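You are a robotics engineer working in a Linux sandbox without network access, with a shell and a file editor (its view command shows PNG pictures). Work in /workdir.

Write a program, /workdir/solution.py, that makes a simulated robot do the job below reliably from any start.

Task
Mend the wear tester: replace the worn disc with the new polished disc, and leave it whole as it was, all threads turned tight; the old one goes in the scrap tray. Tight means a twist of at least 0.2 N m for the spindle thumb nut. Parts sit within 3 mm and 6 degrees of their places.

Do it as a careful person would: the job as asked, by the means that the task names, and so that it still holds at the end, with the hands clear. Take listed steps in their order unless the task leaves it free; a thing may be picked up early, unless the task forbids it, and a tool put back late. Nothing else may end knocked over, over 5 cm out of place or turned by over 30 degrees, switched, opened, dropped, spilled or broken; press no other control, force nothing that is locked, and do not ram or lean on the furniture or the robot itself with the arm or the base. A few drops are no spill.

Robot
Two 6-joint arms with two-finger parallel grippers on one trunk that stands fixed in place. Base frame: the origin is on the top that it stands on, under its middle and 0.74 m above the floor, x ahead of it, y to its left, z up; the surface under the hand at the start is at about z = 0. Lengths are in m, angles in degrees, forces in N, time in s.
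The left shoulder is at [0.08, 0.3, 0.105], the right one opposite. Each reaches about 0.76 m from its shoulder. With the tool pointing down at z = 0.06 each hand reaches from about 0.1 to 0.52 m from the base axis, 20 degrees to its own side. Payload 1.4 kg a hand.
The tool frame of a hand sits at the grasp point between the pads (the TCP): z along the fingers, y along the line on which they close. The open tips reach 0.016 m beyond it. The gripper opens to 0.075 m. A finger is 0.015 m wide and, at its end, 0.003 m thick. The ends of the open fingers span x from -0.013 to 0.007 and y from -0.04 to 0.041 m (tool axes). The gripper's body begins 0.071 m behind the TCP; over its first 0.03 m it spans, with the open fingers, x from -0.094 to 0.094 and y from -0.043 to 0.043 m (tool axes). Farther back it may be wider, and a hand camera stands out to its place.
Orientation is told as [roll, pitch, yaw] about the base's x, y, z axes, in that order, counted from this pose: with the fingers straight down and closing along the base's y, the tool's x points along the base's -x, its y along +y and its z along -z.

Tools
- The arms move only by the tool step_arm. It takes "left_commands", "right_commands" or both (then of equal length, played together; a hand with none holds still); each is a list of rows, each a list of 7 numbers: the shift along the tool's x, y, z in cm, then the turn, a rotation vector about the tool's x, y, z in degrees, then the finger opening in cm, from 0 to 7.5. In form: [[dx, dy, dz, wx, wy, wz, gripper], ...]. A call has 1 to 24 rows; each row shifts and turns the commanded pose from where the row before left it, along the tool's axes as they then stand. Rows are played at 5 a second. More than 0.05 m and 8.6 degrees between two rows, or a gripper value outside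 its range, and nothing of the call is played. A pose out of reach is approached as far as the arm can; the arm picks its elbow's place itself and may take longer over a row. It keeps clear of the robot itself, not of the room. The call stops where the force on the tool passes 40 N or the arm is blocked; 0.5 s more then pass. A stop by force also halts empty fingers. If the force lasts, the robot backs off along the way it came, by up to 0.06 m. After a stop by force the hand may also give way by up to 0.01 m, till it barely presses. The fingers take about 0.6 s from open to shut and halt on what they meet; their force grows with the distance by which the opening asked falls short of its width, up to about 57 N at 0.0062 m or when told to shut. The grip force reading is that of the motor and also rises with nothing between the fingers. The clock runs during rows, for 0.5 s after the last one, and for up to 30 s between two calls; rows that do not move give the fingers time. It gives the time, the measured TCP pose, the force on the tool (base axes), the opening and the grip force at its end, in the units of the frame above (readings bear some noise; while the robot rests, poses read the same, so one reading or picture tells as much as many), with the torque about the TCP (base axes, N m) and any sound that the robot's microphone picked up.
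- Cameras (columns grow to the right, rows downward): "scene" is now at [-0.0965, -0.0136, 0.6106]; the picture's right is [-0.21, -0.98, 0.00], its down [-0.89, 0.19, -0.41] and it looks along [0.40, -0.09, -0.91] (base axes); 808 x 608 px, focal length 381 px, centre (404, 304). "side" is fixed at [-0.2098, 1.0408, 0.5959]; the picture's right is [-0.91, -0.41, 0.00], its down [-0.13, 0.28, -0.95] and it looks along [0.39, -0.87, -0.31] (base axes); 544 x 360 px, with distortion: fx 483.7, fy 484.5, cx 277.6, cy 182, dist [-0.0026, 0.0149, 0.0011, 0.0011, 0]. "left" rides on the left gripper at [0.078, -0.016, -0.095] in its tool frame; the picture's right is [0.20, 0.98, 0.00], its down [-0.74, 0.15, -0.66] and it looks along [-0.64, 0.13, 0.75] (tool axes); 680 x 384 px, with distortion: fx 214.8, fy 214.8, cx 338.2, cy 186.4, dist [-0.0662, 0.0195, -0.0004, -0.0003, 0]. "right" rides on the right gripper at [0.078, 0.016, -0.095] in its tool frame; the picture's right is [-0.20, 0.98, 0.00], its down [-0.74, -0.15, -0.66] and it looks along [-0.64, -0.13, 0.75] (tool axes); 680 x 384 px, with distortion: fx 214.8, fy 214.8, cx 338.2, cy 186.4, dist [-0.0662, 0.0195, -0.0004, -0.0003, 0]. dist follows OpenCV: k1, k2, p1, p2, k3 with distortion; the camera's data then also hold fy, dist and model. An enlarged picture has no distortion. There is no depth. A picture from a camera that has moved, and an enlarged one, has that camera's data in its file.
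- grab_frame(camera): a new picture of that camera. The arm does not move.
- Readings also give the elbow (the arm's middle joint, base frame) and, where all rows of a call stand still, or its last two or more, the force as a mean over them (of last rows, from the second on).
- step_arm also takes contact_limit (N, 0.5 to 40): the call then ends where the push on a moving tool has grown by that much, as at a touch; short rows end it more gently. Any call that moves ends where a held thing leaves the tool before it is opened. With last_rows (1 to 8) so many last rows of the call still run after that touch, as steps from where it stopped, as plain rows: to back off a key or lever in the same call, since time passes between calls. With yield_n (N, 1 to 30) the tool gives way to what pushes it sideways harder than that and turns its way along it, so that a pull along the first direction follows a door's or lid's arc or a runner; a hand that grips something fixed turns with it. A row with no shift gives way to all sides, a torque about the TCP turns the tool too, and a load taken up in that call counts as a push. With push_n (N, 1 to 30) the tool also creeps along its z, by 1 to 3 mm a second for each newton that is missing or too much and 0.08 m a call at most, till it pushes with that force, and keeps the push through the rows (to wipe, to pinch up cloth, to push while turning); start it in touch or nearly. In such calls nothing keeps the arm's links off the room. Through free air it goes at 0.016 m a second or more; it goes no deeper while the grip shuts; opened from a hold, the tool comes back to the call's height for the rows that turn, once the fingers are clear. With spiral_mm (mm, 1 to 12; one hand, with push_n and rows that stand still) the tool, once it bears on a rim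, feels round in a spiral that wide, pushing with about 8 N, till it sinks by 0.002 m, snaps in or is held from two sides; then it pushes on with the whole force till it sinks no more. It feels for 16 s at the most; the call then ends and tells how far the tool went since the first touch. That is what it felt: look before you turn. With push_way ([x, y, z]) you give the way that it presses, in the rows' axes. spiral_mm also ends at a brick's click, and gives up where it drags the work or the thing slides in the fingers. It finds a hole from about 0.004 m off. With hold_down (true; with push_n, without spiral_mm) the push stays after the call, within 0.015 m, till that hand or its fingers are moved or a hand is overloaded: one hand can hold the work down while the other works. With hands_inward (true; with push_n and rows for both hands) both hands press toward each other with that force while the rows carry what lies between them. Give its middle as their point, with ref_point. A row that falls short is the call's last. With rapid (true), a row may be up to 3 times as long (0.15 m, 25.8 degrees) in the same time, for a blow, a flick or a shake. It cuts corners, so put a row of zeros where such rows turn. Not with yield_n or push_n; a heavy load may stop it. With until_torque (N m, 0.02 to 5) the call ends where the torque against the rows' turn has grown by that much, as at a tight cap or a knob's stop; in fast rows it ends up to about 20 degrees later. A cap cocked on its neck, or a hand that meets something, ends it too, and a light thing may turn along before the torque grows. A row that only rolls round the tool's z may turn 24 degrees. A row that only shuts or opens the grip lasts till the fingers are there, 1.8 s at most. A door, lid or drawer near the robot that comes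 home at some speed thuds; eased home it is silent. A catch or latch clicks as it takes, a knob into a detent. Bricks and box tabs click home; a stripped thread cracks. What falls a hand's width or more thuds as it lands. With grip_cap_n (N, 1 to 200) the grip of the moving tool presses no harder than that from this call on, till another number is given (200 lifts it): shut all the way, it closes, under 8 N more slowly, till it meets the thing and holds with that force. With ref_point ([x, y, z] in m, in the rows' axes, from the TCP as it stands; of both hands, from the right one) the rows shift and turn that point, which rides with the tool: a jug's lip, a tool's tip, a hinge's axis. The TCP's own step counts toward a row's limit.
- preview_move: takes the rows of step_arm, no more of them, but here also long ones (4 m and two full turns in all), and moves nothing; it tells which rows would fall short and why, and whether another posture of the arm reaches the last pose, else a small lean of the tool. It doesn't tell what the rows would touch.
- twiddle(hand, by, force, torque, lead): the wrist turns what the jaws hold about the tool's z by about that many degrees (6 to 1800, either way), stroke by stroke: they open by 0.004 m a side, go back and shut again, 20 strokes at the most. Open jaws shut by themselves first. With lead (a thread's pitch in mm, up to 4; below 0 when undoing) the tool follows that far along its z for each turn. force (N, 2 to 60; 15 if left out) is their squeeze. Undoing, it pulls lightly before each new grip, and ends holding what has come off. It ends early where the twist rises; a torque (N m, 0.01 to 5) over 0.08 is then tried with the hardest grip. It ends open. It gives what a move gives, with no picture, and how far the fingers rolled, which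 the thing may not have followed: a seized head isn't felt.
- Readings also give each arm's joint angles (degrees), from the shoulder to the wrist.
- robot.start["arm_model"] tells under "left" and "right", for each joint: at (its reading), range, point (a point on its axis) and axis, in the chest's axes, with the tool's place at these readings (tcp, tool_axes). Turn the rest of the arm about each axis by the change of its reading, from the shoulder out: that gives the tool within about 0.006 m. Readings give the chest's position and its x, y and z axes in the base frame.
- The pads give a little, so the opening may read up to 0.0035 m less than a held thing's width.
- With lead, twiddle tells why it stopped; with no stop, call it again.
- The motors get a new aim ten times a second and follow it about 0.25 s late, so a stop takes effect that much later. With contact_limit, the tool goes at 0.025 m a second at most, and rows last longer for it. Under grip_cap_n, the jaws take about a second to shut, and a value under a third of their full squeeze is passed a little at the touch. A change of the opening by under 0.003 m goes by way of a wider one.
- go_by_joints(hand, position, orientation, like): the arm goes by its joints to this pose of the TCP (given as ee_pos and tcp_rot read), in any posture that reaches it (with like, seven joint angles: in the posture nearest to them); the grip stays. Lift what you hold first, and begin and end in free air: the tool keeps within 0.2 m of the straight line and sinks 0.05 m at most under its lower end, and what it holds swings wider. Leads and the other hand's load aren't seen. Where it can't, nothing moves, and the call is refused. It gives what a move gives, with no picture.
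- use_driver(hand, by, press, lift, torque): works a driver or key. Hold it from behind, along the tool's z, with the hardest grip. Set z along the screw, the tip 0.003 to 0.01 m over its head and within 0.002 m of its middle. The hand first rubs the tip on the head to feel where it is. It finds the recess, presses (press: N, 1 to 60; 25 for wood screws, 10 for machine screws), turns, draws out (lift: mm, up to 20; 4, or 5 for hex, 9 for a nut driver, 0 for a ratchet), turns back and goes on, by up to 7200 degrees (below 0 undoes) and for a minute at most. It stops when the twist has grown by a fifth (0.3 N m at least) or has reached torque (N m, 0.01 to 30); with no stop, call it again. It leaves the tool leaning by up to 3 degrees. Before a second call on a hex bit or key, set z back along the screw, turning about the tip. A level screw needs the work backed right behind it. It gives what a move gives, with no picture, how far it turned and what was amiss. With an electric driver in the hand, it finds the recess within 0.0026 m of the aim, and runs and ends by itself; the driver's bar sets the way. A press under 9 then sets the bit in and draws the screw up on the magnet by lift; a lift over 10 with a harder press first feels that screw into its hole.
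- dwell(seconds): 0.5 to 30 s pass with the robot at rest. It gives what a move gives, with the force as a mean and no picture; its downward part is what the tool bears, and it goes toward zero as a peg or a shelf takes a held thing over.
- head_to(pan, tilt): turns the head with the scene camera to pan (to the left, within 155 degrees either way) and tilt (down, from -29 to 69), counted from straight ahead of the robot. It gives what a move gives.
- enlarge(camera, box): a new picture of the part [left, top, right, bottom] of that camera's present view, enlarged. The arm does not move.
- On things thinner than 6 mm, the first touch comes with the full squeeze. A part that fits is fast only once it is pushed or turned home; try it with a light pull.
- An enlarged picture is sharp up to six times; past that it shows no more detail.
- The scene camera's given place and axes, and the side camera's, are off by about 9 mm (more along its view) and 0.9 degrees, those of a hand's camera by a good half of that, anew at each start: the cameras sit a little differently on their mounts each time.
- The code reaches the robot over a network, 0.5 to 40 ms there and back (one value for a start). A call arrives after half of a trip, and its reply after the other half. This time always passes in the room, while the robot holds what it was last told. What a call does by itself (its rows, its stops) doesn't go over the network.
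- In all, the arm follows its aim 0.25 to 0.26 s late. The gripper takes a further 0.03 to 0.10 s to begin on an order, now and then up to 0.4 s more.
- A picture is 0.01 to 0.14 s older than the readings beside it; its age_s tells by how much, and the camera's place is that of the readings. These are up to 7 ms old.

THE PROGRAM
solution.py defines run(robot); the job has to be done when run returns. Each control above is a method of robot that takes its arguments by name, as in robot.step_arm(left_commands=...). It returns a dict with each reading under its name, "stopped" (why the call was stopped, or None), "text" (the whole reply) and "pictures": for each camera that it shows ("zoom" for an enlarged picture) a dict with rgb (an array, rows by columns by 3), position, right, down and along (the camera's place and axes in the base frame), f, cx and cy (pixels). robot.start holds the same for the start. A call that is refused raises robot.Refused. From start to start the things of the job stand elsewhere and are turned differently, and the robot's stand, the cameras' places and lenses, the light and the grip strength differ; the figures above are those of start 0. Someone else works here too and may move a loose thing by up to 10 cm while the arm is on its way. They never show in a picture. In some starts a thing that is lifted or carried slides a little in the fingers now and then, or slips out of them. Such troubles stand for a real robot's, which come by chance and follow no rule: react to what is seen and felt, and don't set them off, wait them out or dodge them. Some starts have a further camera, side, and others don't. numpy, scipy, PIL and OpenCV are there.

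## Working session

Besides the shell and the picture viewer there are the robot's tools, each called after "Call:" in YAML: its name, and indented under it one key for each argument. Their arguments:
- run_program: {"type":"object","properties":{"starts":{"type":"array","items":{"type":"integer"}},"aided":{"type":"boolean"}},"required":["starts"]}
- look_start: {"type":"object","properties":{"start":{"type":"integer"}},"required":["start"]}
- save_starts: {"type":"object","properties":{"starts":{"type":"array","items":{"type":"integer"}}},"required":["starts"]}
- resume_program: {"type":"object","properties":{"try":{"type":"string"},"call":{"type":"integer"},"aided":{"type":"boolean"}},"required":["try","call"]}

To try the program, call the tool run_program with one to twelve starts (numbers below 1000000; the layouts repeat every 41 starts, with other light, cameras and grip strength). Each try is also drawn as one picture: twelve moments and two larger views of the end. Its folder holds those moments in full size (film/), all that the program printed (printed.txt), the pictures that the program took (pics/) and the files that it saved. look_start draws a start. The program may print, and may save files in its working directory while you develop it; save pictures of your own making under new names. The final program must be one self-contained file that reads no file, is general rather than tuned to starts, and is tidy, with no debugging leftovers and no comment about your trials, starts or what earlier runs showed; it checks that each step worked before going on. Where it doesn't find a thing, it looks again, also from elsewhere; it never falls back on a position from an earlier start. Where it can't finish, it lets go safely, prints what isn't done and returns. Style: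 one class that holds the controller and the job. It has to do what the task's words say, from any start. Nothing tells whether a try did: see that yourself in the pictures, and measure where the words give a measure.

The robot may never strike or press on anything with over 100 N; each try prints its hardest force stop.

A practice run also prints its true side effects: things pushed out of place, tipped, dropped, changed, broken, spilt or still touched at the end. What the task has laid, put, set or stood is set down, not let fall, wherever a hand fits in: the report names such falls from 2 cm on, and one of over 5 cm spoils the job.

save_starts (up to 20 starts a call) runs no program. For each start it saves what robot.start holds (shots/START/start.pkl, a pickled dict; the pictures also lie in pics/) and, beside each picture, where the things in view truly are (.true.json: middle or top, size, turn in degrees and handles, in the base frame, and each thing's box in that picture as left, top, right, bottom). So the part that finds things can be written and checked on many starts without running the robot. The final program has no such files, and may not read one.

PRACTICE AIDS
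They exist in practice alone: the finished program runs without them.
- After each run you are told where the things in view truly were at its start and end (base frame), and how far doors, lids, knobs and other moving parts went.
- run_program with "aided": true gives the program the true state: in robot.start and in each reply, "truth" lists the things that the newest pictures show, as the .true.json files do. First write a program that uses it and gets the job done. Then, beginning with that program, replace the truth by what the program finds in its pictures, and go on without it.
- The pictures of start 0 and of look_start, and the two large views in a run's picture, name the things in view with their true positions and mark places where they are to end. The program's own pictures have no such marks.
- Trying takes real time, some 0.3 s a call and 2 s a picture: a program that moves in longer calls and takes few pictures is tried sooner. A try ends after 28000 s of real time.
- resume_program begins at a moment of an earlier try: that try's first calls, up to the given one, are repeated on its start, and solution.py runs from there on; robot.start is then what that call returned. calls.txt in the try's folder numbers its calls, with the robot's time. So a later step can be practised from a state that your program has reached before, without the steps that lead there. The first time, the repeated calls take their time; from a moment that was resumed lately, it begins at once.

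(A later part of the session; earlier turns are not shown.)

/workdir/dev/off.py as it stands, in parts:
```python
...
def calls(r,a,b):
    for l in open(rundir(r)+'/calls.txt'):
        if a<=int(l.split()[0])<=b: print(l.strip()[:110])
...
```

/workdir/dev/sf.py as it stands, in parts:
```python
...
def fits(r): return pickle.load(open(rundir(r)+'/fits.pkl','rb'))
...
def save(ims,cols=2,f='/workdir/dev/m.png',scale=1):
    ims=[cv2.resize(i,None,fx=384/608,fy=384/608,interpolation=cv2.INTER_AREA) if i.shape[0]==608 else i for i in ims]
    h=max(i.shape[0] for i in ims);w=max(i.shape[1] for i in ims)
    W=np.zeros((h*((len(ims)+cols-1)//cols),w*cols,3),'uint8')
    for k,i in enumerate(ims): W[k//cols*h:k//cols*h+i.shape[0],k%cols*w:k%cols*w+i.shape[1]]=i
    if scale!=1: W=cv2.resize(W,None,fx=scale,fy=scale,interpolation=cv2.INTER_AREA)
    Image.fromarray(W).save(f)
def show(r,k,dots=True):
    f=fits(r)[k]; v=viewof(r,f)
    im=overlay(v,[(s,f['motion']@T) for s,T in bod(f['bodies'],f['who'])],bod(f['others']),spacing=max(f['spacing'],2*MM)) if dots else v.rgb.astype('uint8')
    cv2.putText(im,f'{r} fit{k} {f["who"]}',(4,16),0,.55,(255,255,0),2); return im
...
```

```bash
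cd /workdir/dev; cat hook.py off.py lg.sh ed.py sf.py
```

```text
# ================================================================ DEV HOOK (not in the final program)
import pickle as _pk, time as _tm, traceback as _tb, sys as _sys


class _Spy:
    def __init__(s, r): s._r = r; s.n = 0; s.start = r.start; s.Refused = r.Refused; s.truth = {t['name']: t for t in r.start.get('truth', [])}; s.last = r.start; s.t = 0
    def __getattr__(s, k):
        f = getattr(s._r, k)
        def g(**kw):
            rep = f(**kw); s.n += 1
            for t in rep.get('truth', []): s.truth[t['name']] = t
            if 'time_s' in rep: s.t = rep['time_s']
            if 'right_ee_pos' in rep: s.last = rep
            ex = {a: b for a, b in rep.items() if not a.startswith(('left_', 'right_', 'chest', 'head', 'time', 'text', 'truth', 'pictures', 'stopped', 'right joints', 'left joints'))}
            if k in ('step_arm', 'twiddle', 'dwell') and (rep.get('stopped') or ex or k != 'step_arm'):
                h = kw.get('hand') or ('left' if 'left_commands' in kw else 'right')
                _log(f"  #{s.n} {k} {({a: b for a, b in kw.items() if 'commands' not in a})} STOP {rep.get('stopped')} {ex} F{rep[h + '_force']} M{rep[h + '_ft_torque']} gap {rep[h + '_finger_gap']}")
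            return rep
        return g


_lines = []
_TN = {'tester': 'wear tester base', 'worn disc': 'worn disc', 'new disc': 'polished disc', 'washer': 'clamp washer', 'nut': 'spindle thumb nut', 'bridge': 'pin bridge', 'pin': 'wear pin', 'weight': 'pin weight', 'tray': 'scrap tray', 'stand': 'disc stand'}
def _log(t): _lines.append(t)
def _pv(h, T): return np.round(polar(h.arm, T) * (1, 1e3, 1e3, 1, 1, 1)).astype(int)
def _v(d): return '[%s|%s]' % (' '.join('%.1f' % x for x in np.asarray(d[:3]) * 1e3), ' '.join('%.1f' % x for x in np.asarray(d[3:]) / DEG))


class Dev(WearTesterRepair):
    fits = []; target = None
    def names(s, bodies):
        out = []
        for solids, T in bodies:
            n = [k for k, t in THINGS.items() if t.solids is solids]
            out.append((n[0] if n else 'TABLE' if solids is TABLE[0] else [h.gap for h in s.hands if solids[0] is finger_solids(h.gap)[0]][0], T))
        return out
    def picture(s, camera, box=None):
        p = super().picture(camera, box); s.picno = (s.robot.n, camera if box is None else 'zoom', camera); return p
    def fit(s, view, bodies, others, pivot, sigma, search, spacing, restarts=0):
        f = super().fit(view, bodies, others, pivot, sigma, search, spacing, restarts); who = _sys._getframe(1).f_code.co_name.replace('within', 'look_at')
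        b = s.names(bodies)
        s.fits.append(dict(pic=s.picno, who=who, pose=view.pose, bodies=b, others=s.names(others), pivot=pivot, sigma=sigma, search=search, spacing=spacing, motion=f.motion, share=f.share, count=f.count, reads={h.name: h.read for h in s.hands}, truth=dict(s.robot.truth)))
        _log(f'  #{s.picno[0]} fit{len(s.fits) - 1} {who} {[n for n, _ in b if isinstance(n, str)][-2:]} d{_v(f.d)} share {f.share:.2f} n {f.count} merit {f.merit:.2f} ev {f.evidence:.0f}')
        return f
    def descend(s, hand, goal, *a, **k):
        n = s.robot.n; m = super().descend(hand, goal, *a, **k)
        _log(f"  #{s.robot.n} descend z {goal[2, 3] * 1e3:.1f} calls {s.robot.n - n} miss{_v(m)} trim{_v(hand.trim)} F{s.robot.last[hand.name + '_force']}"); return m
    def touch_down(s, hand, goal, *a):
        h = super().touch_down(hand, goal, *a); _log(f'  #{s.robot.n} touch high {h * 1e3:.1f} off{_v(difference(s.pose(hand), goal))}'); return h
    def set_fingers(s, hand, o):
        super().set_fingers(hand, o); _log(f"  #{s.robot.n} fingers {o * 1e3:.0f} gap {hand.gap * 1e3:.1f} force {s.robot.last[hand.name + '_grasp_force']} F{s.robot.last[hand.name + '_force']}")
    def travel(s, hand, goal):
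        t = _tm.process_time(); super().travel(hand, goal); _log(f'  #{s.robot.n} travel {hand.name} {np.round(polar(hand.arm, goal) * (1, 1e3, 1e3, 1, 1, 1)).astype(int)} cpu {_tm.process_time() - t:.1f}')
    def look_at(s, hand, name, search=0.006, cover=()):
        r = super().look_at(hand, name, search, cover); tr = s.robot.truth
        if hand.holds and search < 0.01 and s.root(name) == 'tester' and _TN[hand.holds] in tr:
            B = s.where('tester'); b = tr[_TN['tester']]; TB = shift(*b['centre']) @ turn(z=b['yaw']) @ shift(-.010, .00515, -.0545)
            t = carry(inv(TB), tr[_TN[hand.holds]]['centre']); m = carry(inv(B) @ s.where(hand.holds), [0, 0, THINGS[hand.holds].height / 2])
            _log(f"    load est-true {np.round((m - t) * 1e3, 1)} tilt {tilt_of(s.where(hand.holds)):.1f}/{tr[_TN[hand.holds]]['tilt']}".replace('    ', '  ~'))
        return r
    def plan_rescue(s, name):
        return super().plan_rescue(name)
    def plan(s, name, target):
        t = _tm.process_time(); p = super().plan(name, target)
        if _sys._getframe(1).f_code.co_name == 'transfer':
            if p.merit < -1e3: _log('  plan none'); return p
            d = resting_grip(THINGS[name], inv(p.grasp))
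            _log(f'  plan merit {p.merit:.1f} {p.hand.name} {_pv(p.hand, s.where(name) @ p.grasp)} w {p.width * 1e3:.0f} down {d.tilt}->{d.rest} cpu {_tm.process_time() - t:.1f}')
        return p
    def parking(s, hand, name, down):
        t = _tm.process_time(); g = super().parking(hand, name, down); _log(f'  parking {_pv(hand, g)} {down.tilt}->{down.rest} cpu {_tm.process_time() - t:.1f}'); return g
    def cmp(s, name):
        t = s.robot.truth.get(_TN[name], {}); T = s.where(name)
        return f"{name} {s.places[name][0]} mid {np.round(middle(THINGS[name], T), 3)} tilt {tilt_of(T):.0f} yaw {yaw_of(T):.0f} | truth {t.get('centre')} tilt {t.get('tilt')} yaw {t.get('yaw')}"
    def examine(s, name):
        _log(f'  #{s.robot.n} examine {s.cmp(name)}'); r = super().examine(name); _log(f'  #{s.robot.n} examined ' + ('None' if r is None else f'mid {np.round(middle(THINGS[name], r), 3)} tilt {tilt_of(r):.0f} yaw {yaw_of(r):.0f} | ' + s.cmp(name).split('|')[1])); return r
    def identify(s, name, view, guesses, *a, **kw):
        n = len(_lines); k = len(s.fits); t = _tm.process_time(); r = super().identify(name, view, guesses, *a, **kw)
        L = sorted(zip(_lines[n:], s.fits[k:]), key=lambda l: -float(l[0].split()[-1])); del _lines[n:]
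        for l, f in L[:3]: _log(l + ' tilt %.0f z %.0f' % (tilt_of(f['motion'] @ f['bodies'][0][1]), 1e3 * lowest(THINGS[name].solids, f['motion'] @ f['bodies'][0][1])))
        if len(guesses) > 1: _log(f'  identify {len(guesses)} guesses cpu {_tm.process_time() - t:.1f}')
        return r
    def follow(s, hand, aims, pace=8 * MM, rest=1, **o):
        key = hand.holds, s.target
        if hand.holds and aims and DROPS.get(key) is not None and _sys._getframe(3).f_code.co_name in ('pick', 'travel'):
            DROPS[key] -= np.sum(np.linalg.norm(np.diff([hand.aim[:3, 3]] + [a[:3, 3] for a in aims], axis=0), axis=1))
            if DROPS[key] < 0:
                left = DROPS.pop(key); pts = [hand.aim] + list(aims); k = len(pts) - 1
                while True:
                    d = np.linalg.norm(pts[k][:3, 3] - pts[k - 1][:3, 3])
                    if d + left >= 0: break
                    left += d; k -= 1
                super().follow(hand, pts[1:k] + [blend(pts[k - 1], pts[k], (d + left) / d)], pace, 0)
                _log(f'!! TEST DROP {key} #{s.robot.n}'); s.play(hand, [[0.] * 6 + [min(hand.gap * 100 + 1.2, 7.5)]] * 4 + [[0.] * 7] * 4); s.check_hold(hand)
        return super().follow(hand, aims, pace, rest, **o)
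    def back_off(s):
        _log(f'!! back off #{s.robot.n}')
        try: super().back_off()
        except RuntimeError as e: _log(f'!! #{s.robot.n} {e}'); raise
    def find(s, name):
        try: super().find(name)
        finally:
            _log(f"  #{s.robot.n} found {s.cmp(name)}")
    def roll(s, hand, aims):
        super().roll(hand, aims)
        if len(aims) == 1: _log(f'  #{s.robot.n} twist {hand.twist}')
    def roll_back(s, hand, stroke, height):
        a = stroke.aims[0]; super().roll_back(hand, stroke, height); _log(f'  #{s.robot.n} back miss{_v(difference(stroke.aims[0], a))}')
    def comes_up(s, hand, level):
        z = hand.read[2, 3]; r = super().comes_up(hand, level); _log(f'  #{s.robot.n} pull {r} {(hand.read[2, 3] - z) * 1e3:.1f}'); return r
    def transfer(s, name, target):
        if name == 'pin' and s.is_at(name, target): return
        if name != 'pin': s.stepno = STEPS.index((name, target))
        _log(f'== {name} -> {target} #{s.robot.n} t={s.robot.t}')
        _pk.dump(({k: v for k, v in vars(s).items() if k != 'robot'}, STEPS.index((name, target)) if name != 'pin' else s.stepno), open(f'state_{s.robot.n}.pkl', 'wb'))
        if (name, target) == STOP_AT: raise SystemExit
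        s.target = target if name != 'pin' else s.target
        try: return super().transfer(name, target)
        except RuntimeError as e: _log(f'!! #{s.robot.n} {e}'); raise


RESUME, STOP_AT, DROPS, PLAN = None, None, {}, {}
def _layout(robot):
    import json
    c = [t['centre'] for t in robot.start.get('truth', []) if t['name'] == 'wear tester base']
    L = json.load(open('/workdir/dev/layouts.json'))
    return int(min(L, key=lambda k: np.linalg.norm(np.subtract(L[k], c[0])))) if c else None


def run(robot):
    spy = _Spy(robot); k = 0
    global STOP_AT
    if PLAN:
        p = dict(PLAN.get(_layout(robot), {})); last = p.pop('stop', None); DROPS.clear(); DROPS.update({STEPS[k]: v * MM for k, v in p.items()})
        STOP_AT = STEPS[last] if last else None
    if RESUME:
        job = Dev.__new__(Dev); st, k = _pk.load(open(RESUME, 'rb')); vars(job).update(st); job.robot = spy; job.note(robot.start); spy.n = int(RESUME.split('_')[-1][:-4])
    else: job = Dev(spy)
    Dev.fits = []; del _lines[:]
    try: job.run(STEPS[k:])
    except SystemExit: pass
    except Exception: _log(_tb.format_exc()[-900:]); print(_tb.format_exc().splitlines()[-1])
    open('log.txt', 'w').write('\n'.join(_lines) + '\n'); _pk.dump(job.fits, open('fits.pkl', 'wb'))
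    print('calls', spy.n, 't', spy.t, 'cpu %.0f' % _tm.process_time())
# offline: a job from a saved state, wide pictures by call number
from sf import *
import re as _re
def job(r,state):
    st,k=pickle.load(open(f'{rundir(r)}/state_{state}.pkl','rb')); j=WearTesterRepair.__new__(WearTesterRepair); vars(j).update(st); return j
def calls(r,a,b):
    for l in open(rundir(r)+'/calls.txt'):
        if a<=int(l.split()[0])<=b: print(l.strip()[:110])
def sceneview(j,r,call):
    v=make_view(loadpic(picfile(r,call))); v.pose=j.scene_error@v.pose; return v
#!/bin/bash
# lg.sh run [from-regex]
d=/workdir/runs/$1
sed -E "s/STOP stopped in row ([0-9]+) \((right|left) hand\): the force on the tool changed by as much as was asked; the commanded pose now lies on the row's line, as far along as the tool got \{\}/TOUCH row \1/; s/, 'TABLE'//; s/ merit 0\.[0-9]+//; s/step_arm \{'contact_limit'/{lim/" $d/log.txt | awk -v p="${2:-.}" '$0~p{f=1} f' | grep -v '^    \|^  File' | cut -c1-${W:-420}
import re
class Ed:
    def __init__(s,f): s.f='/workdir/dev/'+f; s.s=open(s.f).read()
    def swap(s,name,new):
        a=s.s.index('    def '+name+'('); m=re.search(r'\n    (def |# ----)|\n\ndef ',s.s[a+5:]); b=a+5+m.start()+1
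        s.s=s.s[:a]+(new.strip('\n')+'\n\n' if new else '')+s.s[b:]; return s.w()
    def fn(s,name,new):
        a=s.s.index('\ndef '+name+'(')+1; m=re.search(r'\n\n\n',s.s[a:]); b=a+m.start()+3 if m else len(s.s)
        s.s=s.s[:a]+(new.strip('\n')+('\n\n\n' if m else '\n') if new else '')+s.s[b:]; return s.w()
    def rep(s,a,b):
        assert s.s.count(a)==1,(s.s.count(a),a); s.s=s.s.replace(a,b); return s.w()
    def w(s): open(s.f,'w').write(s.s); return s
# show fits: sf.py run fitno... [-c cols] [-s scale]
import os,sys,pickle,json,glob
sys.path.insert(0,'/workdir/dev')
from prog import *
from PIL import Image
def loadpic(f):
    d=json.load(open(f[:-4]+'.json')); d['rgb']=np.array(Image.open(f).convert('RGB')); return d
def rundir(r): return f'/workdir/runs/{r}'
def fits(r): return pickle.load(open(rundir(r)+'/fits.pkl','rb'))
def bod(L,who=''): return [((TABLE[0] if n=='TABLE' else THINGS[n].solids) if isinstance(n,str) else finger_solids(n)+GRIPPER_BODY+(BACKDROP if who=='calibrate' else []),T) for n,T in L]
def picfile(r,call):
    calls=[int(l.split()[0]) for l in open(rundir(r)+'/calls.txt') if 'grab_frame' in l or 'enlarge' in l]
    files=sorted((f for f in glob.glob(rundir(r)+'/pics/*.png') if int(os.path.basename(f).split('_')[0])>0),key=lambda f:int(os.path.basename(f).split('_')[0]))
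    return files[calls[len(calls)-len(files):].index(call)]
def viewof(r,f): return make_view(loadpic(picfile(r,f['pic'][0])),f['pose'])
def overlay(view,bodies,others=[],k=1,spacing=1.5*MM):
    im=cv2.resize(view.rgb.astype('uint8'),None,fx=k,fy=k,interpolation=cv2.INTER_CUBIC)
    e=visible_edges(view,bodies,others,spacing)
    if len(e.pixels):
      o,s=match_edges(view,e,4)
      for p,oo,ss in zip(e.pixels,o,s):
        u=((p+.5)*k-.5).round().astype(int)
        cv2.circle(im,tuple(map(int,u)),1,(0,255,0) if ss>0 and abs(oo)<1.5 else (255,0,255),-1)
    return im
def save(ims,cols=2,f='/workdir/dev/m.png',scale=1):
    ims=[cv2.resize(i,None,fx=384/608,fy=384/608,interpolation=cv2.INTER_AREA) if i.shape[0]==608 else i for i in ims]
    h=max(i.shape[0] for i in ims);w=max(i.shape[1] for i in ims)
    W=np.zeros((h*((len(ims)+cols-1)//cols),w*cols,3),'uint8')
    for k,i in enumerate(ims): W[k//cols*h:k//cols*h+i.shape[0],k%cols*w:k%cols*w+i.shape[1]]=i
    if scale!=1: W=cv2.resize(W,None,fx=scale,fy=scale,interpolation=cv2.INTER_AREA)
    Image.fromarray(W).save(f)
def show(r,k,dots=True):
    f=fits(r)[k]; v=viewof(r,f)
    im=overlay(v,[(s,f['motion']@T) for s,T in bod(f['bodies'],f['who'])],bod(f['others']),spacing=max(f['spacing'],2*MM)) if dots else v.rgb.astype('uint8')
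    cv2.putText(im,f'{r} fit{k} {f["who"]}',(4,16),0,.55,(255,255,0),2); return im
if __name__=='__main__':
    if os.path.exists('/workdir/dev/m.png'): os.remove('/workdir/dev/m.png')
    a=sys.argv[1:]; cols,scale=3,.72
    if '-c' in a: i=a.index('-c'); cols=int(a[i+1]); del a[i:i+2]
    if '-s' in a: i=a.index('-s'); scale=float(a[i+1]); del a[i:i+2]
    save([show(a[0],abs(int(k)),not k.startswith('-')) for k in a[1:]],cols,scale=scale)
```

```bash
cd /workdir/dev; echo "---- 5"; W=190 ./lg.sh 027_start5 "TEST DROP" | grep -v "descend\|fingers" | head -70; cat /workdir/runs/027_start5/printed.txt | tail -12
```

```text
---- 5
!! TEST DROP ('bridge', 'tester') #348
  #349 step_arm {} STOP None {'heard': 'thud'} F[-0.2, 1.7, -0.3] M[-0.02, 0.01, 0.0] gap 0.0
!! back off #349
== bridge -> tester #351 t=577.0
  #353 travel right [ 51 255 235 -18   0 -50] cpu 0.2
  #354 fit97 look_at ['new disc'] d[-4.7 -10.1 3.3|-1.1 -0.2 0.7] share 0.73 n 408 ev 137
  #355 fit98 identify ['bridge'] d[0.4 -0.6 0.8|2.1 -0.1 -0.0] share 0.11 n 27 ev -40 tilt 2 z 91
  #355 fit99 identify ['bridge'] d[1.0 -0.9 0.9|1.2 0.6 -0.0] share 0.11 n 28 ev -43 tilt 1 z 109
  identify 2 guesses cpu 0.1
  #357 travel right [-45 200 210 -20   0   0] cpu 0.0
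  #359 fit130 identify ['bridge'] d[-2.9 -2.0 -9.7|-14.9 4.6 12.3] share 0.58 n 139 ev 47 tilt 75 z -16
  #359 fit110 identify ['bridge'] d[-2.5 -0.9 -10.7|2.6 15.3 -10.7] share 0.61 n 142 ev 46 tilt 105 z -17
  #359 fit126 identify ['bridge'] d[-3.7 -1.5 -9.4|-17.6 3.5 8.7] share 0.60 n 139 ev 46 tilt 108 z -13
  identify 32 guesses cpu 5.4
  #359 examine bridge table mid [0.377 0.279 0.044] tilt 105 yaw 80 | truth [0.028, -0.569, 0.012] tilt 0 yaw 85.0
  #360 travel left [ -4 278 164  -6   0   0] cpu 0.0
  #361 fit132 look_at ['new disc'] d[9.2 -0.1 7.4|0.2 3.8 -0.3] share 0.54 n 15 ev 4
  #362 fit138 identify ['bridge'] d[1.2 17.1 -29.6|-22.0 3.8 -12.7] share 0.58 n 68 ev 16 tilt 82 z -68
  #362 fit140 identify ['bridge'] d[14.7 -0.8 -13.2|-23.2 3.2 -14.4] share 0.40 n 65 ev -0 tilt 58 z -52
  #362 fit146 identify ['bridge'] d[4.0 9.5 -24.3|-13.4 10.5 -12.8] share 0.31 n 49 ev -8 tilt 72 z -57
  identify 17 guesses cpu 3.1
  #362 examined mid [0.379 0.296 0.015] tilt 82 yaw 64 |  truth [0.028, -0.569, 0.012] tilt 0 yaw 85.0
  #362 found bridge table mid [0.379 0.296 0.015] tilt 82 yaw 64 | truth [0.028, -0.569, 0.012] tilt 0 yaw 85.0
  #363 travel left [   4  299   76    0    0 -100] cpu 0.1
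  #364 fit150 look_at ['bridge'] d[38.0 8.7 -9.4|4.4 4.8 12.3] share 0.17 n 20 ev -15
  #366 fit152 identify ['pin'] d[-11.3 -2.2 0.0|-4.8 16.2 4.6] share 0.19 n 39 ev -10 tilt 98 z 1
  #366 fit154 identify ['pin'] d[-11.1 -2.8 0.1|-5.1 16.4 -19.1] share 0.19 n 39 ev -10 tilt 98 z 1
  #366 fit153 identify ['pin'] d[-11.3 -2.2 0.0|-4.8 16.2 -7.3] share 0.19 n 38 ev -11 tilt 98 z 1
  identify 30 guesses cpu 6.0
  #367 fit205 identify ['pin'] d[7.2 2.7 -0.1|0.0 0.0 3.8] share 0.28 n 45 ev -9 tilt 81 z -0
  #367 fit206 identify ['pin'] d[7.2 2.7 -0.1|-0.0 -0.1 -8.2] share 0.28 n 45 ev -9 tilt 81 z -0
  #367 fit207 identify ['pin'] d[7.2 2.7 -0.1|-0.1 -0.2 -20.1] share 0.28 n 45 ev -9 tilt 81 z -0
  identify 30 guesses cpu 4.6
  #368 fit211 identify ['pin'] d[-9.4 -2.3 -0.1|0.0 -0.7 1.0] share 0.06 n 14 ev -39 tilt 80 z -1
  #368 fit212 identify ['pin'] d[-8.9 2.3 -0.3|0.1 -0.8 -9.4] share 0.06 n 14 ev -40 tilt 80 z -1
  #368 fit240 identify ['pin'] d[-10.0 4.3 -0.4|-0.1 -0.7 5.9] share 0.06 n 14 ev -40 tilt 80 z -1
  identify 30 guesses cpu 6.9
  #369 fit255 identify ['pin'] d[-14.3 7.4 -1.5|3.4 5.8 -4.7] share 0.35 n 44 ev 1 tilt 74 z 36
  #369 fit269 identify ['pin'] d[-15.5 7.5 0.2|0.3 -0.1 -1.5] share 0.35 n 55 ev 0 tilt 81 z 44
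  #369 fit253 identify ['pin'] d[-15.2 7.1 -0.1|-0.3 0.5 7.2] share 0.28 n 44 ev -5 tilt 81 z 44
  identify 30 guesses cpu 6.3
  #371 travel left [ 50 200 210 -20   0   0] cpu 0.1
  #372 travel right [-45 200 210 -20   0   0] cpu 0.0
  #374 fit280 identify ['pin'] d[-9.2 3.6 -0.2|-4.8 -0.9 -1.4] share 0.26 n 61 ev -12 tilt 86 z 1
  #374 fit295 identify ['pin'] d[-5.3 -8.3 0.7|-3.3 -0.1 -1.2] share 0.28 n 68 ev -16 tilt 78 z -2
  #374 fit278 identify ['pin'] d[-1.7 2.6 -0.4|3.9 0.1 2.0] share 0.20 n 42 ev -23 tilt 77 z -4
  identify 30 guesses cpu 8.1
  #375 fit325 identify ['pin'] d[4.4 6.4 -0.4|-0.6 -0.2 0.5] share 0.20 n 47 ev -22 tilt 80 z -1
  #375 fit310 identify ['pin'] d[-9.4 -2.7 0.1|-2.2 7.6 -1.5] share 0.13 n 29 ev -23 tilt 81 z 0
  #375 fit305 identify ['pin'] d[-3.3 8.1 -0.6|-0.2 0.1 4.6] share 0.12 n 26 ev -28 tilt 81 z -0
  identify 30 guesses cpu 7.1
  #376 fit332 identify ['pin'] d[-11.6 0.4 -0.2|-4.8 16.2 4.5] share 0.19 n 39 ev -10 tilt 98 z 1
  #376 fit334 identify ['pin'] d[-11.6 0.4 -0.2|-5.0 16.4 -19.3] share 0.19 n 39 ev -10 tilt 98 z 1
  #376 fit333 identify ['pin'] d[-11.5 0.4 -0.2|-4.9 16.1 -7.4] share 0.19 n 38 ev -11 tilt 98 z 1
  identify 30 guesses cpu 7.0
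  #377 fit384 identify ['pin'] d[7.8 2.9 -0.1|0.0 0.1 15.7] share 0.27 n 45 ev -10 tilt 81 z 0
  #377 fit385 identify ['pin'] d[7.8 2.9 -0.1|0.0 0.0 3.8] share 0.27 n 45 ev -10 tilt 81 z -0
  #377 fit386 identify ['pin'] d[7.8 2.9 -0.1|-0.0 -0.1 -8.2] share 0.27 n 45 ev -10 tilt 81 z -0
  identify 30 guesses cpu 5.3
  #379 fit398 identify ['pin'] d[-1.7 -2.6 0.0|1.0 1.5 -1.4] share 0.30 n 65 ev -11 tilt 80 z -1
  #379 fit411 identify ['pin'] d[-1.2 -2.4 1.3|3.7 -1.2 1.0] share 0.30 n 72 ev -14 tilt 85 z 3
  #379 fit410 identify ['pin'] d[-5.2 3.5 -2.2|0.3 -1.2 2.9] share 0.23 n 55 ev -18 tilt 82 z -1
  identify 30 guesses cpu 7.8
  #380 fit444 identify ['pin'] d[-6.3 -3.4 0.2|2.3 0.0 -4.4] share 0.19 n 29 ev -18 tilt 83 z 2
  #380 fit446 identify ['pin'] d[1.9 -2.8 0.2|0.3 0.7 -3.9] share 0.26 n 41 ev -18 tilt 82 z 1
  #380 fit441 identify ['pin'] d[3.9 -0.8 0.7|-1.2 -1.9 -0.3] share 0.28 n 58 ev -19 tilt 81 z 1
  identify 30 guesses cpu 6.8
  #381 fit458 identify ['pin'] d[8.2 14.1 -0.6|0.1 0.1 -1.2] share 0.41 n 46 ev -2 tilt 81 z -1
  #381 fit457 identify ['pin'] d[-7.3 -12.5 1.1|-2.7 2.8 0.4] share 0.32 n 48 ev -10 tilt 84 z 3
  #381 fit473 identify ['pin'] d[2.5 -7.8 0.5|-0.0 -0.5 1.0] share 0.23 n 27 ev -10 tilt 81 z 1
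Setback: the bridge slipped out of the fingers
Setback: the part sits too badly in the fingers
Setback: the part sits too badly in the fingers
Setback: the part sits too badly in the fingers
Setback: the part sits too badly in the fingers
Setback: the part sits too badly in the fingers
Setback: the part sits too badly in the fingers
Setback: the part sits too badly in the fingers
Not done (too many setbacks): bridge to tester; weight to pin
calls 430 t 896.4 cpu 307
```

```bash
cd /workdir/dev; echo "---- 7"; W=190 ./lg.sh 027_start7 "worn disc -> tray" | grep -v "descend\|fingers" | head -120; cat /workdir/runs/027_start7/printed.txt | tail -12
```

```text
---- 7
== worn disc -> tray #166 t=270.4
  plan merit 9.0 left [-62 374  74  -8  -6 -37] w 58 down 0->0 cpu 0.9
  #168 fit49 calibrate [] d[-5.4 1.6 1.9|0.1 -0.0 0.0] share 0.92 n 163 ev 83
  #169 travel left [-62 200 210 -20   0   0] cpu 0.0
  #170 fit50 look_at ['worn disc'] d[-6.2 -15.1 -34.0|-2.4 -2.9 3.5] share 0.39 n 309 ev 14
  #171 fit51 look_at ['worn disc'] d[-14.5 -39.9 -13.6|-3.0 -2.8 3.5] share 0.92 n 644 ev 286
  #172 travel left [-62 374 124  -8  -6 -37] cpu 0.0
  #173 fit52 look_at ['worn disc'] d[-4.2 -3.1 2.9|-0.2 0.6 0.8] share 0.86 n 531 ev 217
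  #175 fit53 look_at ['worn disc'] d[0.1 0.3 -0.2|-0.0 -0.1 0.0] share 0.89 n 575 ev 236
  #180 fit54 look_at_load ['worn disc'] d[-1.3 -0.2 2.4|1.3 -0.7 -0.2] share 0.65 n 148 ev 23
  #181 step_arm {} STOP stopped in row 16 (left hand): the held thing left the tool; the commanded pose is now the measured one {} F[-1.8, 0.5, -1.6] M[0.05, -0.01, -0.03] gap 0.0
!! back off #181
== worn disc -> tray #183 t=305.2
  #184 travel left [ 50 200 210 -20   0   0] cpu 0.0
  #186 travel right [ 57 323 158  -7   0   0] cpu 1.5
  #187 fit55 look_at ['tester'] d[-42.0 -6.2 -0.2|0.0 0.1 11.3] share 0.95 n 421 ev 217
  #189 travel right [-50 200 210 -20   0   0] cpu 0.4
  #190 travel left [-18 332 102   0   0   0] cpu 0.1
  #191 fit56 look_at ['tray'] d[-6.0 -0.8 2.9|2.7 -0.4 0.6] share 0.73 n 251 ev 76
  #192 fit58 identify ['worn disc'] d[30.0 23.7 0.1|0.2 0.3 -0.0] share 0.16 n 40 ev -34 tilt 0 z 28
  #192 fit57 identify ['worn disc'] d[28.9 27.8 0.4|0.1 0.0 -0.0] share 0.13 n 26 ev -35 tilt 0 z 5
  identify 2 guesses cpu 0.4
  #194 fit59 identify ['worn disc'] d[8.2 -4.4 4.7|0.6 -0.6 -0.0] share 0.95 n 200 ev 71 tilt 1 z 4
  #194 fit64 identify ['worn disc'] d[7.7 -4.4 2.2|0.3 18.3 0.4] share 0.68 n 140 ev 28 tilt 7 z 11
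  #194 fit60 identify ['worn disc'] d[10.3 -4.7 0.1|-1.4 -6.9 1.9] share 0.73 n 161 ev 26 tilt 18 z 3
  identify 21 guesses cpu 3.3
  #194 examine worn disc table mid [ 0.384 -0.045  0.004] tilt 0 yaw -0 | truth [0.386, -0.019, 0.004] tilt 180 yaw -79.0
  #195 travel left [ 50 200 210 -20   0   0] cpu 0.1
  #197 travel right [ 38 413  94  -6   0   0] cpu 0.2
  #198 fit80 identify ['worn disc'] d[0.1 3.0 -1.3|0.4 5.4 0.0] share 0.73 n 176 ev 36 tilt 5 z -4
  #198 fit81 identify ['worn disc'] d[0.1 3.0 -1.3|0.4 5.4 0.1] share 0.73 n 175 ev 36 tilt 5 z -4
  #198 fit84 identify ['worn disc'] d[2.1 4.8 -5.5|2.1 28.0 3.6] share 0.69 n 122 ev 32 tilt 4 z -7
  identify 12 guesses cpu 1.8
  #198 examined mid [ 0.385 -0.042  0.004] tilt 0 yaw -0 |  truth [0.386, -0.019, 0.004] tilt 180 yaw -79.0
  #198 found worn disc table mid [ 0.385 -0.042  0.004] tilt 0 yaw -0 | truth [0.386, -0.019, 0.004] tilt 180 yaw -79.0
  plan merit -3.2 right [ 38 413  18  -9  -1  -8] w 58 down 0->0 cpu 2.3
  #199 travel right [ 39 408  52  -9  -1  -8] cpu 0.0
  #200 fit92 look_at ['worn disc'] d[1.5 1.6 -2.2|1.6 1.2 -0.0] share 0.74 n 182 ev 24
  #202 fit93 look_at ['worn disc'] d[-0.3 0.1 -0.0|-0.3 0.3 0.0] share 0.69 n 165 ev 18
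  #208 fit94 look_at_load ['worn disc'] d[-0.7 0.3 -0.6|-0.0 2.4 0.0] share 0.61 n 141 ev 17
  parking [-45 324  19 -12   0   0] 0->0 cpu 0.5
  #211 travel right [-45 324  59 -12   0   0] cpu 0.7
  #215 touch high -6.2 off[1.8 0.5 -6.1|-0.2 -0.1 0.1]
  #218 fit95 look_at ['worn disc'] d[-0.7 -1.5 1.2|-1.3 -0.0 -0.0] share 0.91 n 225 ev 50
  plan right [-45 325  17   0   0   0] w 58 down 0->0 cpu 1.3
  #219 travel right [-45 325  48   0   0   0] cpu 0.0
  #220 fit96 look_at ['worn disc'] d[-1.0 -0.1 2.5|0.2 -0.1 0.0] share 0.91 n 228 ev 55
  #222 fit97 look_at ['worn disc'] d[1.0 -0.2 -0.5|0.2 -0.1 -0.0] share 0.84 n 212 ev 37
  #226 fit98 look_at_load ['worn disc'] d[-0.8 0.4 0.4|-0.8 4.2 0.1] share 0.53 n 119 ev 6
  parking [-40 309  16  -4  -1   0] 0->0 cpu 0.4
  #228 travel right [-40 309  56  -4  -1   0] cpu 0.0
  #232 touch high -1.3 off[-1.6 2.2 -1.1|-0.5 -0.7 0.0]
  #235 fit99 look_at ['worn disc'] d[-0.5 -0.6 0.2|-0.4 0.3 -0.0] share 0.87 n 219 ev 46
  plan right [-40 307  17   0   0   0] w 58 down 0->0 cpu 1.3
  #236 travel right [-40 307  48   0   0   0] cpu 0.0
  #237 fit100 look_at ['worn disc'] d[-0.4 -0.6 0.7|0.3 -0.1 0.0] share 0.86 n 216 ev 44
  #239 fit101 look_at ['worn disc'] d[2.6 0.8 -4.6|0.6 0.9 0.0] share 0.63 n 158 ev 13
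  #245 fit102 look_at_load ['worn disc'] d[-0.4 -0.0 -1.7|-1.7 1.7 0.1] share 0.52 n 119 ev 2
  parking [-40 311  18  -2  -2   0] 0->0 cpu 0.5
  #247 travel right [-40 311  58  -2  -2   0] cpu 0.0
  #252 touch high 2.6 off[2.2 -0.1 3.0|-0.1 -0.5 0.1]
  #255 fit103 look_at ['worn disc'] d[-1.4 -0.9 1.8|-1.1 -0.8 0.0] share 0.81 n 203 ev 33
  plan right [-40 310  17   0   0   0] w 58 down 0->0 cpu 1.2
  #256 travel right [-40 310  48   0   0   0] cpu 0.0
  #257 fit104 look_at ['worn disc'] d[-1.3 1.4 0.3|0.5 -0.1 0.0] share 0.84 n 211 ev 42
  #259 fit105 look_at ['worn disc'] d[2.7 0.6 -4.8|0.5 0.9 0.0] share 0.63 n 157 ev 10
  #265 fit106 look_at_load ['worn disc'] d[-0.0 -0.1 -3.9|-0.0 0.3 0.0] share 0.64 n 141 ev 24
  parking [-40 310  16   0   0   0] 0->0 cpu 0.5
  #267 travel right [-40 310  56   0   0   0] cpu 0.0
  #271 touch high 4.4 off[-0.7 0.2 5.3|-0.1 -0.3 -0.1]
  #274 fit107 look_at ['worn disc'] d[-1.5 1.3 0.6|-0.2 -0.6 -0.0] share 0.83 n 209 ev 38
  plan right [-40 309  17   0   0   0] w 58 down 0->0 cpu 1.4
  #275 travel right [-40 309  48   0   0   0] cpu 0.0
  #276 fit108 look_at ['worn disc'] d[0.2 -0.5 -0.1|-0.2 -0.3 -0.0] share 0.90 n 225 ev 49
  #278 fit109 look_at ['worn disc'] d[2.3 0.9 -5.2|0.5 0.9 0.0] share 0.63 n 157 ev 12
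  #284 fit110 look_at_load ['worn disc'] d[0.4 0.2 -3.8|-0.8 3.3 0.1] share 0.54 n 119 ev 1
  parking [-40 311  17  -4  -1   0] 0->0 cpu 0.5
  #286 travel right [-40 311  57  -4  -1   0] cpu 0.0
  #290 touch high 4.8 off[-1.2 2.8 5.4|-0.0 -0.2 0.1]
  #293 fit111 look_at ['worn disc'] d[-0.3 -0.9 0.0|-0.7 -0.7 -0.0] share 0.84 n 212 ev 41
  plan right [-40 307  17   0   0   0] w 58 down 0->0 cpu 1.3
  #294 travel right [-40 307  48   0   0   0] cpu 0.0
  #295 fit112 look_at ['worn disc'] d[-0.5 0.5 0.4|0.1 -0.2 -0.0] share 0.86 n 214 ev 44
  #297 fit113 look_at ['worn disc'] d[2.2 0.5 -5.0|0.4 0.9 0.0] share 0.62 n 155 ev 10
  #303 fit114 look_at_load ['worn disc'] d[0.4 -0.1 -3.9|-0.2 0.2 -0.0] share 0.61 n 136 ev 20
  parking [-40 311  16   0   0   0] 0->0 cpu 0.4
  #305 travel right [-40 311  56   0   0   0] cpu 0.0
  #309 touch high 4.5 off[0.6 1.7 5.3|-0.1 -0.6 -0.1]
  #312 fit115 look_at ['worn disc'] d[-0.4 0.5 -0.0|-0.7 0.1 -0.0] share 0.71 n 177 ev 30
  plan right [-40 309  17   0   0  -1] w 58 down 0->0 cpu 1.2
  #313 travel right [-40 309  48   0   0  -1] cpu 0.0
  #314 fit116 look_at ['worn disc'] d[-1.4 0.1 0.7|0.3 -0.9 0.0] share 0.84 n 211 ev 47
  #316 fit117 look_at ['worn disc'] d[2.2 1.2 -4.9|0.6 0.9 0.0] share 0.63 n 159 ev 10
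  #322 fit118 look_at_load ['worn disc'] d[0.2 -0.1 -3.4|-0.0 0.4 0.0] share 0.62 n 137 ev 25
  parking [-40 310  16  -1   0   0] 0->0 cpu 0.5
  #324 travel right [-40 310  56  -1   0   0] cpu 0.0
  #328 touch high 4.3 off[0.8 0.6 4.8|-0.2 -0.4 -0.0]
  #331 fit119 look_at ['worn disc'] d[-0.6 0.3 -0.4|-0.8 -0.0 -0.0] share 0.70 n 177 ev 30
  plan right [-40 310  17   0   0   0] w 58 down 0->0 cpu 1.2
  #332 travel right [-40 310  48   0   0   0] cpu 0.0
  #333 fit120 look_at ['worn disc'] d[-1.0 -0.3 0.7|0.2 -0.9 0.0] share 0.84 n 210 ev 45
  #335 fit121 look_at ['worn disc'] d[2.7 0.5 -5.0|0.4 0.9 0.0] share 0.62 n 155 ev 11
  #341 fit122 look_at_load ['worn disc'] d[0.6 0.2 -3.5|-0.7 3.4 0.0] share 0.57 n 126 ev 1
  parking [-40 310  17  -4  -1   0] 0->0 cpu 0.4
  #343 travel right [-40 310  57  -4  -1   0] cpu 0.0
  #347 touch high 3.9 off[0.5 0.7 4.3|-0.2 -0.4 0.4]
  #350 fit123 look_at ['worn disc'] d[-0.3 -0.5 0.5|-0.5 -0.8 -0.0] share 0.82 n 205 ev 36
!! #350 the worn disc cannot be taken in the right way
!! back off #350
== worn disc -> tray #352 t=532.4
  plan right [-40 310  17   0   0   0] w 58 down 0->0 cpu 1.2
  #353 travel right [-40 310  48   0   0   0] cpu 0.0
  #354 fit124 look_at ['worn disc'] d[-0.8 0.6 0.4|0.1 -0.1 -0.0] share 0.86 n 217 ev 49
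  #356 fit125 look_at ['worn disc'] d[2.7 -0.9 -3.2|-0.2 2.4 0.0] share 0.56 n 140 ev -1
  #356 fit126 look_at ['worn disc'] d[1.7 -1.4 -0.6|0.3 -0.0 0.0] share 0.85 n 213 ev 26
  #362 fit127 look_at_load ['worn disc'] d[-1.3 -0.1 0.1|-0.1 1.2 0.0] share 0.60 n 133 ev 21
  parking [-40 307  16  -1   0   0] 0->0 cpu 0.5
  #364 travel right [-40 307  56  -1   0   0] cpu 0.0
  #368 touch high 0.5 off[-1.4 2.0 1.2|-0.1 -0.3 0.1]
  #371 fit128 look_at ['worn disc'] d[-1.2 -0.6 -0.1|-0.4 0.2 -0.0] share 0.85 n 213 ev 41
Setback: the worn disc slipped out of the fingers
Setback: the worn disc cannot be taken in the right way
Setback: the worn disc is not where it was
Setback: the right arm was stopped on its way
Setback: the right arm was stopped on its way
Setback: the right arm was stopped on its way
Setback: the right arm was stopped on its way
Setback: the right arm was stopped on its way
Not done (too many setbacks): worn disc to tray; new disc to tester; washer to tester; nut to tester; bridge to tester; weight to pin
calls 597 t 909.5 cpu 157
```

```bash
cd /workdir/dev; cat > t30.py <<'E'
from off import *
for r in ['027_start7']:
    last=None
    for k,f in enumerate(fits(r)):
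        t=f['truth'].get('wear tester base')
        if t and (t['centre'],t['yaw'])!=last: print(k,f['pic'],f['who'],t['centre'],t['yaw']); last=(t['centre'],t['yaw'])
    calls(r,178,190)
E
python3 t30.py; W=190 ./lg.sh 027_start7 "is not where" | grep -v "descend\|fingers" | head -50; ls /workdir/runs/027_start7 /workdir/runs/027_start7/film
```

```text
0 (2, 'scene', 'scene') fit_at [0.224, -0.007, 0.055] -149.0
55 (187, 'zoom', 'right') look_at [0.255, 0.021, 0.055] -137.0
178 295.1 s step_arm
179 297.9 s step_arm
180 297.9 s enlarge
181 301.7 s step_arm
182 303.2 s step_arm
183 305.2 s step_arm
184 309.7 s step_arm
185 316.9 s step_arm
186 319.3 s step_arm
187 319.3 s enlarge
188 327.6 s step_arm
189 328.3 s step_arm
190 333.4 s step_arm
!! #506 the worn disc is not where it was
!! back off #506
== worn disc -> tray #508 t=715.5
  #510 travel right [ 57 323 158  -7   0   0] cpu 0.7
  #511 fit170 look_at ['tester'] d[-42.3 -7.1 -0.5|0.0 0.1 11.3] share 0.95 n 412 ev 212
  #513 travel right [-50 200 210 -20   0   0] cpu 0.1
  #514 travel left [-19 332 102   0   0   0] cpu 0.1
  #515 fit171 look_at ['tray'] d[0.0 1.4 1.4|-0.4 -1.4 0.8] share 0.73 n 256 ev 85
  #516 fit173 identify ['worn disc'] d[17.0 -34.1 0.5|-0.1 0.0 0.0] share 0.14 n 35 ev -35 tilt 0 z 29
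  #516 fit172 identify ['worn disc'] d[27.9 24.6 0.5|-0.0 -0.1 -0.0] share 0.12 n 27 ev -38 tilt 0 z 5
  identify 2 guesses cpu 0.4
  #518 fit174 identify ['worn disc'] d[-3.9 -6.5 0.8|1.1 2.4 -0.2] share 0.85 n 218 ev 73 tilt 3 z -1
  #518 fit175 identify ['worn disc'] d[-2.3 -7.1 -0.6|2.2 -7.1 -3.0] share 0.58 n 152 ev 29 tilt 18 z 3
  #518 fit183 identify ['worn disc'] d[-3.4 -6.9 -1.9|-2.4 -1.4 -0.3] share 0.50 n 118 ev 11 tilt 93 z -2
  identify 11 guesses cpu 2.0
  #518 examine worn disc table mid [ 0.292 -0.518  0.004] tilt 0 yaw -0 | truth [0.298, -0.493, 0.004] tilt 180 yaw -143.0
  #519 travel left [ 50 200 210 -20   0   0] cpu 0.1
  #520 travel right [-43 319  74   0   0   0] cpu 0.0
  #521 fit189 identify ['worn disc'] d[-11.5 19.4 -3.5|7.9 12.7 11.4] share 0.45 n 62 ev -2 tilt 16 z -11
  #521 fit188 identify ['worn disc'] d[-8.3 25.5 -2.1|-1.1 11.0 -13.3] share 0.45 n 67 ev -6 tilt 29 z -15
  #521 fit191 identify ['worn disc'] d[3.3 28.9 -2.2|-0.0 0.8 1.3] share 0.24 n 36 ev -19 tilt 91 z -27
  identify 12 guesses cpu 1.4
  #521 examined None
  #522 fit197 identify ['worn disc'] d[1.2 10.5 -0.7|-0.4 0.4 -0.1] share 0.17 n 19 ev -14 tilt 1 z -1
  #522 fit198 identify ['worn disc'] d[4.0 -4.8 0.4|2.3 -2.9 -3.2] share 0.13 n 16 ev -18 tilt 22 z 2
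  #522 fit206 identify ['worn disc'] d[-0.3 12.8 -0.9|0.0 -0.0 -20.5] share 0.16 n 23 ev -18 tilt 90 z -1
  identify 11 guesses cpu 1.3
  #523 fit214 identify ['worn disc'] d[0.0 0.0 0.0|0.0 0.0 0.0] share 0.00 n 0 ev -32 tilt 90 z -0
  #523 fit208 identify ['worn disc'] d[-16.4 4.6 -0.6|0.8 -1.8 0.2] share 0.06 n 12 ev -34 tilt 2 z -2
  #523 fit210 identify ['worn disc'] d[-6.6 -18.0 0.6|3.9 -9.1 11.7] share 0.10 n 27 ev -37 tilt 24 z 1
  identify 11 guesses cpu 1.9
  #524 fit225 identify ['worn disc'] d[0.3 15.7 -0.5|0.6 -0.8 5.4] share 0.39 n 82 ev -10 tilt 89 z 43
  #524 fit226 identify ['worn disc'] d[14.0 -4.0 0.5|0.1 -0.2 -3.2] share 0.22 n 30 ev -11 tilt 90 z 44
  #524 fit227 identify ['worn disc'] d[14.0 -13.3 0.8|-2.0 0.3 -10.1] share 0.27 n 44 ev -15 tilt 92 z 45
  identify 11 guesses cpu 2.1
  #525 travel right [-45 200 210 -20   0   0] cpu 0.0
  #527 fit230 identify ['worn disc'] d[-4.0 -8.7 0.5|1.0 2.5 -0.1] share 0.83 n 208 ev 71 tilt 3 z -1
  #527 fit234 identify ['worn disc'] d[-2.3 -9.9 -1.8|-6.7 1.8 2.4] share 0.58 n 151 ev 23 tilt 18 z 1
  #527 fit231 identify ['worn disc'] d[-1.5 -6.2 -0.6|0.6 -5.2 -0.8] share 0.52 n 135 ev 16 tilt 20 z 2
  identify 11 guesses cpu 2.0
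  #527 examine worn disc table mid [ 0.293 -0.519  0.004] tilt 0 yaw -0 | truth [0.298, -0.493, 0.004] tilt 180 yaw -143.0
  #528 travel right [-43 319  74   0   0   0] cpu 0.0
  #529 fit244 identify ['worn disc'] d[-7.9 23.2 -3.3|0.7 11.2 -13.7] share 0.40 n 61 ev -8 tilt 28 z -16
  #529 fit245 identify ['worn disc'] d[-10.7 15.7 -3.0|8.5 25.0 14.6] share 0.44 n 74 ev -9 tilt 11 z -8
  #529 fit249 identify ['worn disc'] d[-16.8 17.3 -1.9|1.9 -1.2 -1.4] share 0.28 n 41 ev -20 tilt 88 z -27
  identify 12 guesses cpu 1.5
  #529 examined None
  #530 fit253 identify ['worn disc'] d[4.1 9.6 -0.6|-0.0 0.3 0.0] share 0.16 n 19 ev -15 tilt 0 z -1
  #530 fit262 identify ['worn disc'] d[2.5 10.9 -0.7|0.1 -0.0 -20.8] share 0.15 n 21 ev -18 tilt 90 z -1
  #530 fit254 identify ['worn disc'] d[5.9 -4.7 0.4|5.0 -6.6 -6.9] share 0.15 n 19 ev -19 tilt 19 z 3
/workdir/runs/027_start7:
calls.txt
film
film.png
fits.pkl
log.txt
pics
printed.txt
solution.py
state_13.pkl
state_148.pkl
state_166.pkl
state_183.pkl
state_30.pkl
state_352.pkl
state_508.pkl
state_53.pkl
state_542.pkl
state_555.pkl
state_569.pkl
state_583.pkl

/workdir/runs/027_start7/film:
00_0s.png
01_25s.png
02_72s.png
03_146s.png
04_226s.png
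05_334s.png
06_436s.png
07_519s.png
08_610s.png
09_736s.png
10_802s.png
11_909s.png
```

```bash
cd /workdir/dev; W=190 ./lg.sh 027_start8 "TEST DROP" | grep -v "descend\|fingers\|identify \['pin'\]" | head -70; grep -h "examined" /workdir/runs/02[2-7]*/log.txt | wc -l
```

```text
!! TEST DROP ('bridge', 'table') #41
!! back off #42
== bridge -> table #44 t=67.4
  #45 travel right [ 37 329 235 -21   0 -50] cpu 0.0
  #46 fit24 look_at ['worn disc'] d[-4.9 -3.1 -2.2|-0.9 0.5 0.4] share 0.92 n 472 ev 193
  #47 fit25 identify ['bridge'] d[-0.4 0.2 -0.5|-1.3 -0.3 0.1] share 0.10 n 26 ev -40 tilt 1 z 91
  #47 fit26 identify ['bridge'] d[0.4 -0.1 0.4|0.8 0.9 -0.0] share 0.08 n 22 ev -45 tilt 1 z 109
  identify 2 guesses cpu 0.2
  #49 fit105 identify ['bridge'] d[37.6 -16.0 -53.9|-14.6 5.7 -15.6] share 0.89 n 232 ev 96 tilt 89 z 3
  #49 fit45 identify ['bridge'] d[4.8 -1.8 -13.2|-9.6 4.2 -10.6] share 0.85 n 214 ev 91 tilt 90 z -2
  #49 fit93 identify ['bridge'] d[37.8 -11.7 -51.3|-14.7 5.5 -15.6] share 0.81 n 211 ev 86 tilt 89 z 6
  identify 80 guesses cpu 16.4
  #49 examine bridge table mid [ 0.379 -0.228  0.018] tilt 90 yaw -121 | truth [0.4, -0.239, 0.014] tilt 92 yaw -124.0
  #50 travel right [ 13 287 138   0   0   0] cpu 0.1
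  #51 fit107 identify ['bridge'] d[3.7 -0.3 2.7|-3.1 2.4 -2.9] share 0.85 n 221 ev 86 tilt 90 z 4
  #51 fit108 identify ['bridge'] d[3.7 -0.3 2.7|-3.1 2.4 -2.9] share 0.85 n 221 ev 86 tilt 90 z 4
  #51 fit116 identify ['bridge'] d[3.5 -0.1 3.4|-2.9 2.1 -2.7] share 0.85 n 216 ev 84 tilt 90 z 5
  identify 17 guesses cpu 3.4
  #51 examined mid [ 0.383 -0.228  0.016] tilt 90 yaw -124 |  truth [0.4, -0.239, 0.014] tilt 92 yaw -124.0
  #51 found bridge table mid [ 0.383 -0.228  0.016] tilt 90 yaw -124 | truth [0.4, -0.239, 0.014] tilt 92 yaw -124.0
  #52 travel right [  7 303  87   0   0  50] cpu 0.1
  #53 fit124 look_at ['bridge'] d[-4.7 1.7 3.7|1.7 1.3 0.2] share 0.80 n 133 ev 37
  identify 30 guesses cpu 7.0
  identify 60 guesses cpu 9.2
  identify 60 guesses cpu 12.1
  identify 90 guesses cpu 14.9
  identify 30 guesses cpu 6.8
  #60 travel right [-45 200 210 -20   0   0] cpu 0.1
  identify 60 guesses cpu 9.5
  identify 60 guesses cpu 12.3
  identify 90 guesses cpu 16.0
  identify 30 guesses cpu 7.1
  identify 30 guesses cpu 5.3
  identify 30 guesses cpu 6.6
  identify 30 guesses cpu 7.5
  identify 30 guesses cpu 7.6
  #71 travel right [ 45 200 210 -20   0   0] cpu 0.0
  identify 30 guesses cpu 6.9
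  identify 90 guesses cpu 15.2
  identify 30 guesses cpu 7.0
  identify 60 guesses cpu 7.1
  identify 30 guesses cpu 4.5
  identify 60 guesses cpu 7.4
  identify 30 guesses cpu 5.6
  #81 travel right [  0 200 210 -20   0   0] cpu 0.0
  identify 60 guesses cpu 9.2
  identify 60 guesses cpu 12.1
  identify 90 guesses cpu 15.2
  identify 30 guesses cpu 6.9
  identify 60 guesses cpu 7.5
  identify 30 guesses cpu 4.7
  #89 examine pin table mid [ 0.226 -0.296  0.014] tilt 81 yaw -78 | truth [0.404, -0.26, 0.013] tilt 95 yaw -124.0
  #90 travel right [  1 170  84   0   0  50] cpu 0.0
  identify 31 guesses cpu 6.8
  #91 examined None
  #92 travel right [ 80 200 210 -20   0   0] cpu 0.1
  identify 60 guesses cpu 9.1
  identify 30 guesses cpu 5.5
  identify 30 guesses cpu 7.0
  identify 30 guesses cpu 7.1
  identify 30 guesses cpu 1.8
  identify 30 guesses cpu 4.2
  identify 60 guesses cpu 6.8
  identify 60 guesses cpu 9.3
  #104 travel right [-80 200 210 -20   0   0] cpu 0.1
  identify 60 guesses cpu 8.6
  identify 60 guesses cpu 11.2
  identify 90 guesses cpu 14.9
  identify 30 guesses cpu 6.9
  identify 30 guesses cpu 5.8
161
```

```bash
cd /workdir/dev; rm -f m.png; cat > t31.py <<'E'
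from off import *
ims=[show('027_start8',124),show('027_start8',107,False),show('027_start7',54),show('027_start7',55),show('027_start7',189,False),show('027_start5',138)]
save(ims,3,scale=.72)
E
python3 t31.py; grep -n "#5[34] \|#54 " /workdir/runs/027_start8/log.txt | cut -c1-200; ls /workdir/runs/027_start7/pics | head -3
```

```text
72:  #53 fit124 look_at ['bridge', 'TABLE'] d[-4.7 1.7 3.7|1.7 1.3 0.2] share 0.80 n 133 merit 0.38 ev 37
73:  #54 fit144 identify ['pin'] d[0.0 -0.1 0.1|1.0 2.1 4.5] share 0.27 n 48 merit 0.14 ev -7 tilt 89 z 4
74:  #54 fit142 identify ['pin'] d[-0.1 -0.1 0.0|-0.5 1.1 4.7] share 0.31 n 57 merit 0.14 ev -8 tilt 91 z 3
75:  #54 fit133 identify ['pin'] d[0.5 0.4 -0.1|-2.8 2.8 -3.0] share 0.26 n 50 merit 0.14 ev -9 tilt 93 z 1
000_left.json
000_left.png
000_right.json
```

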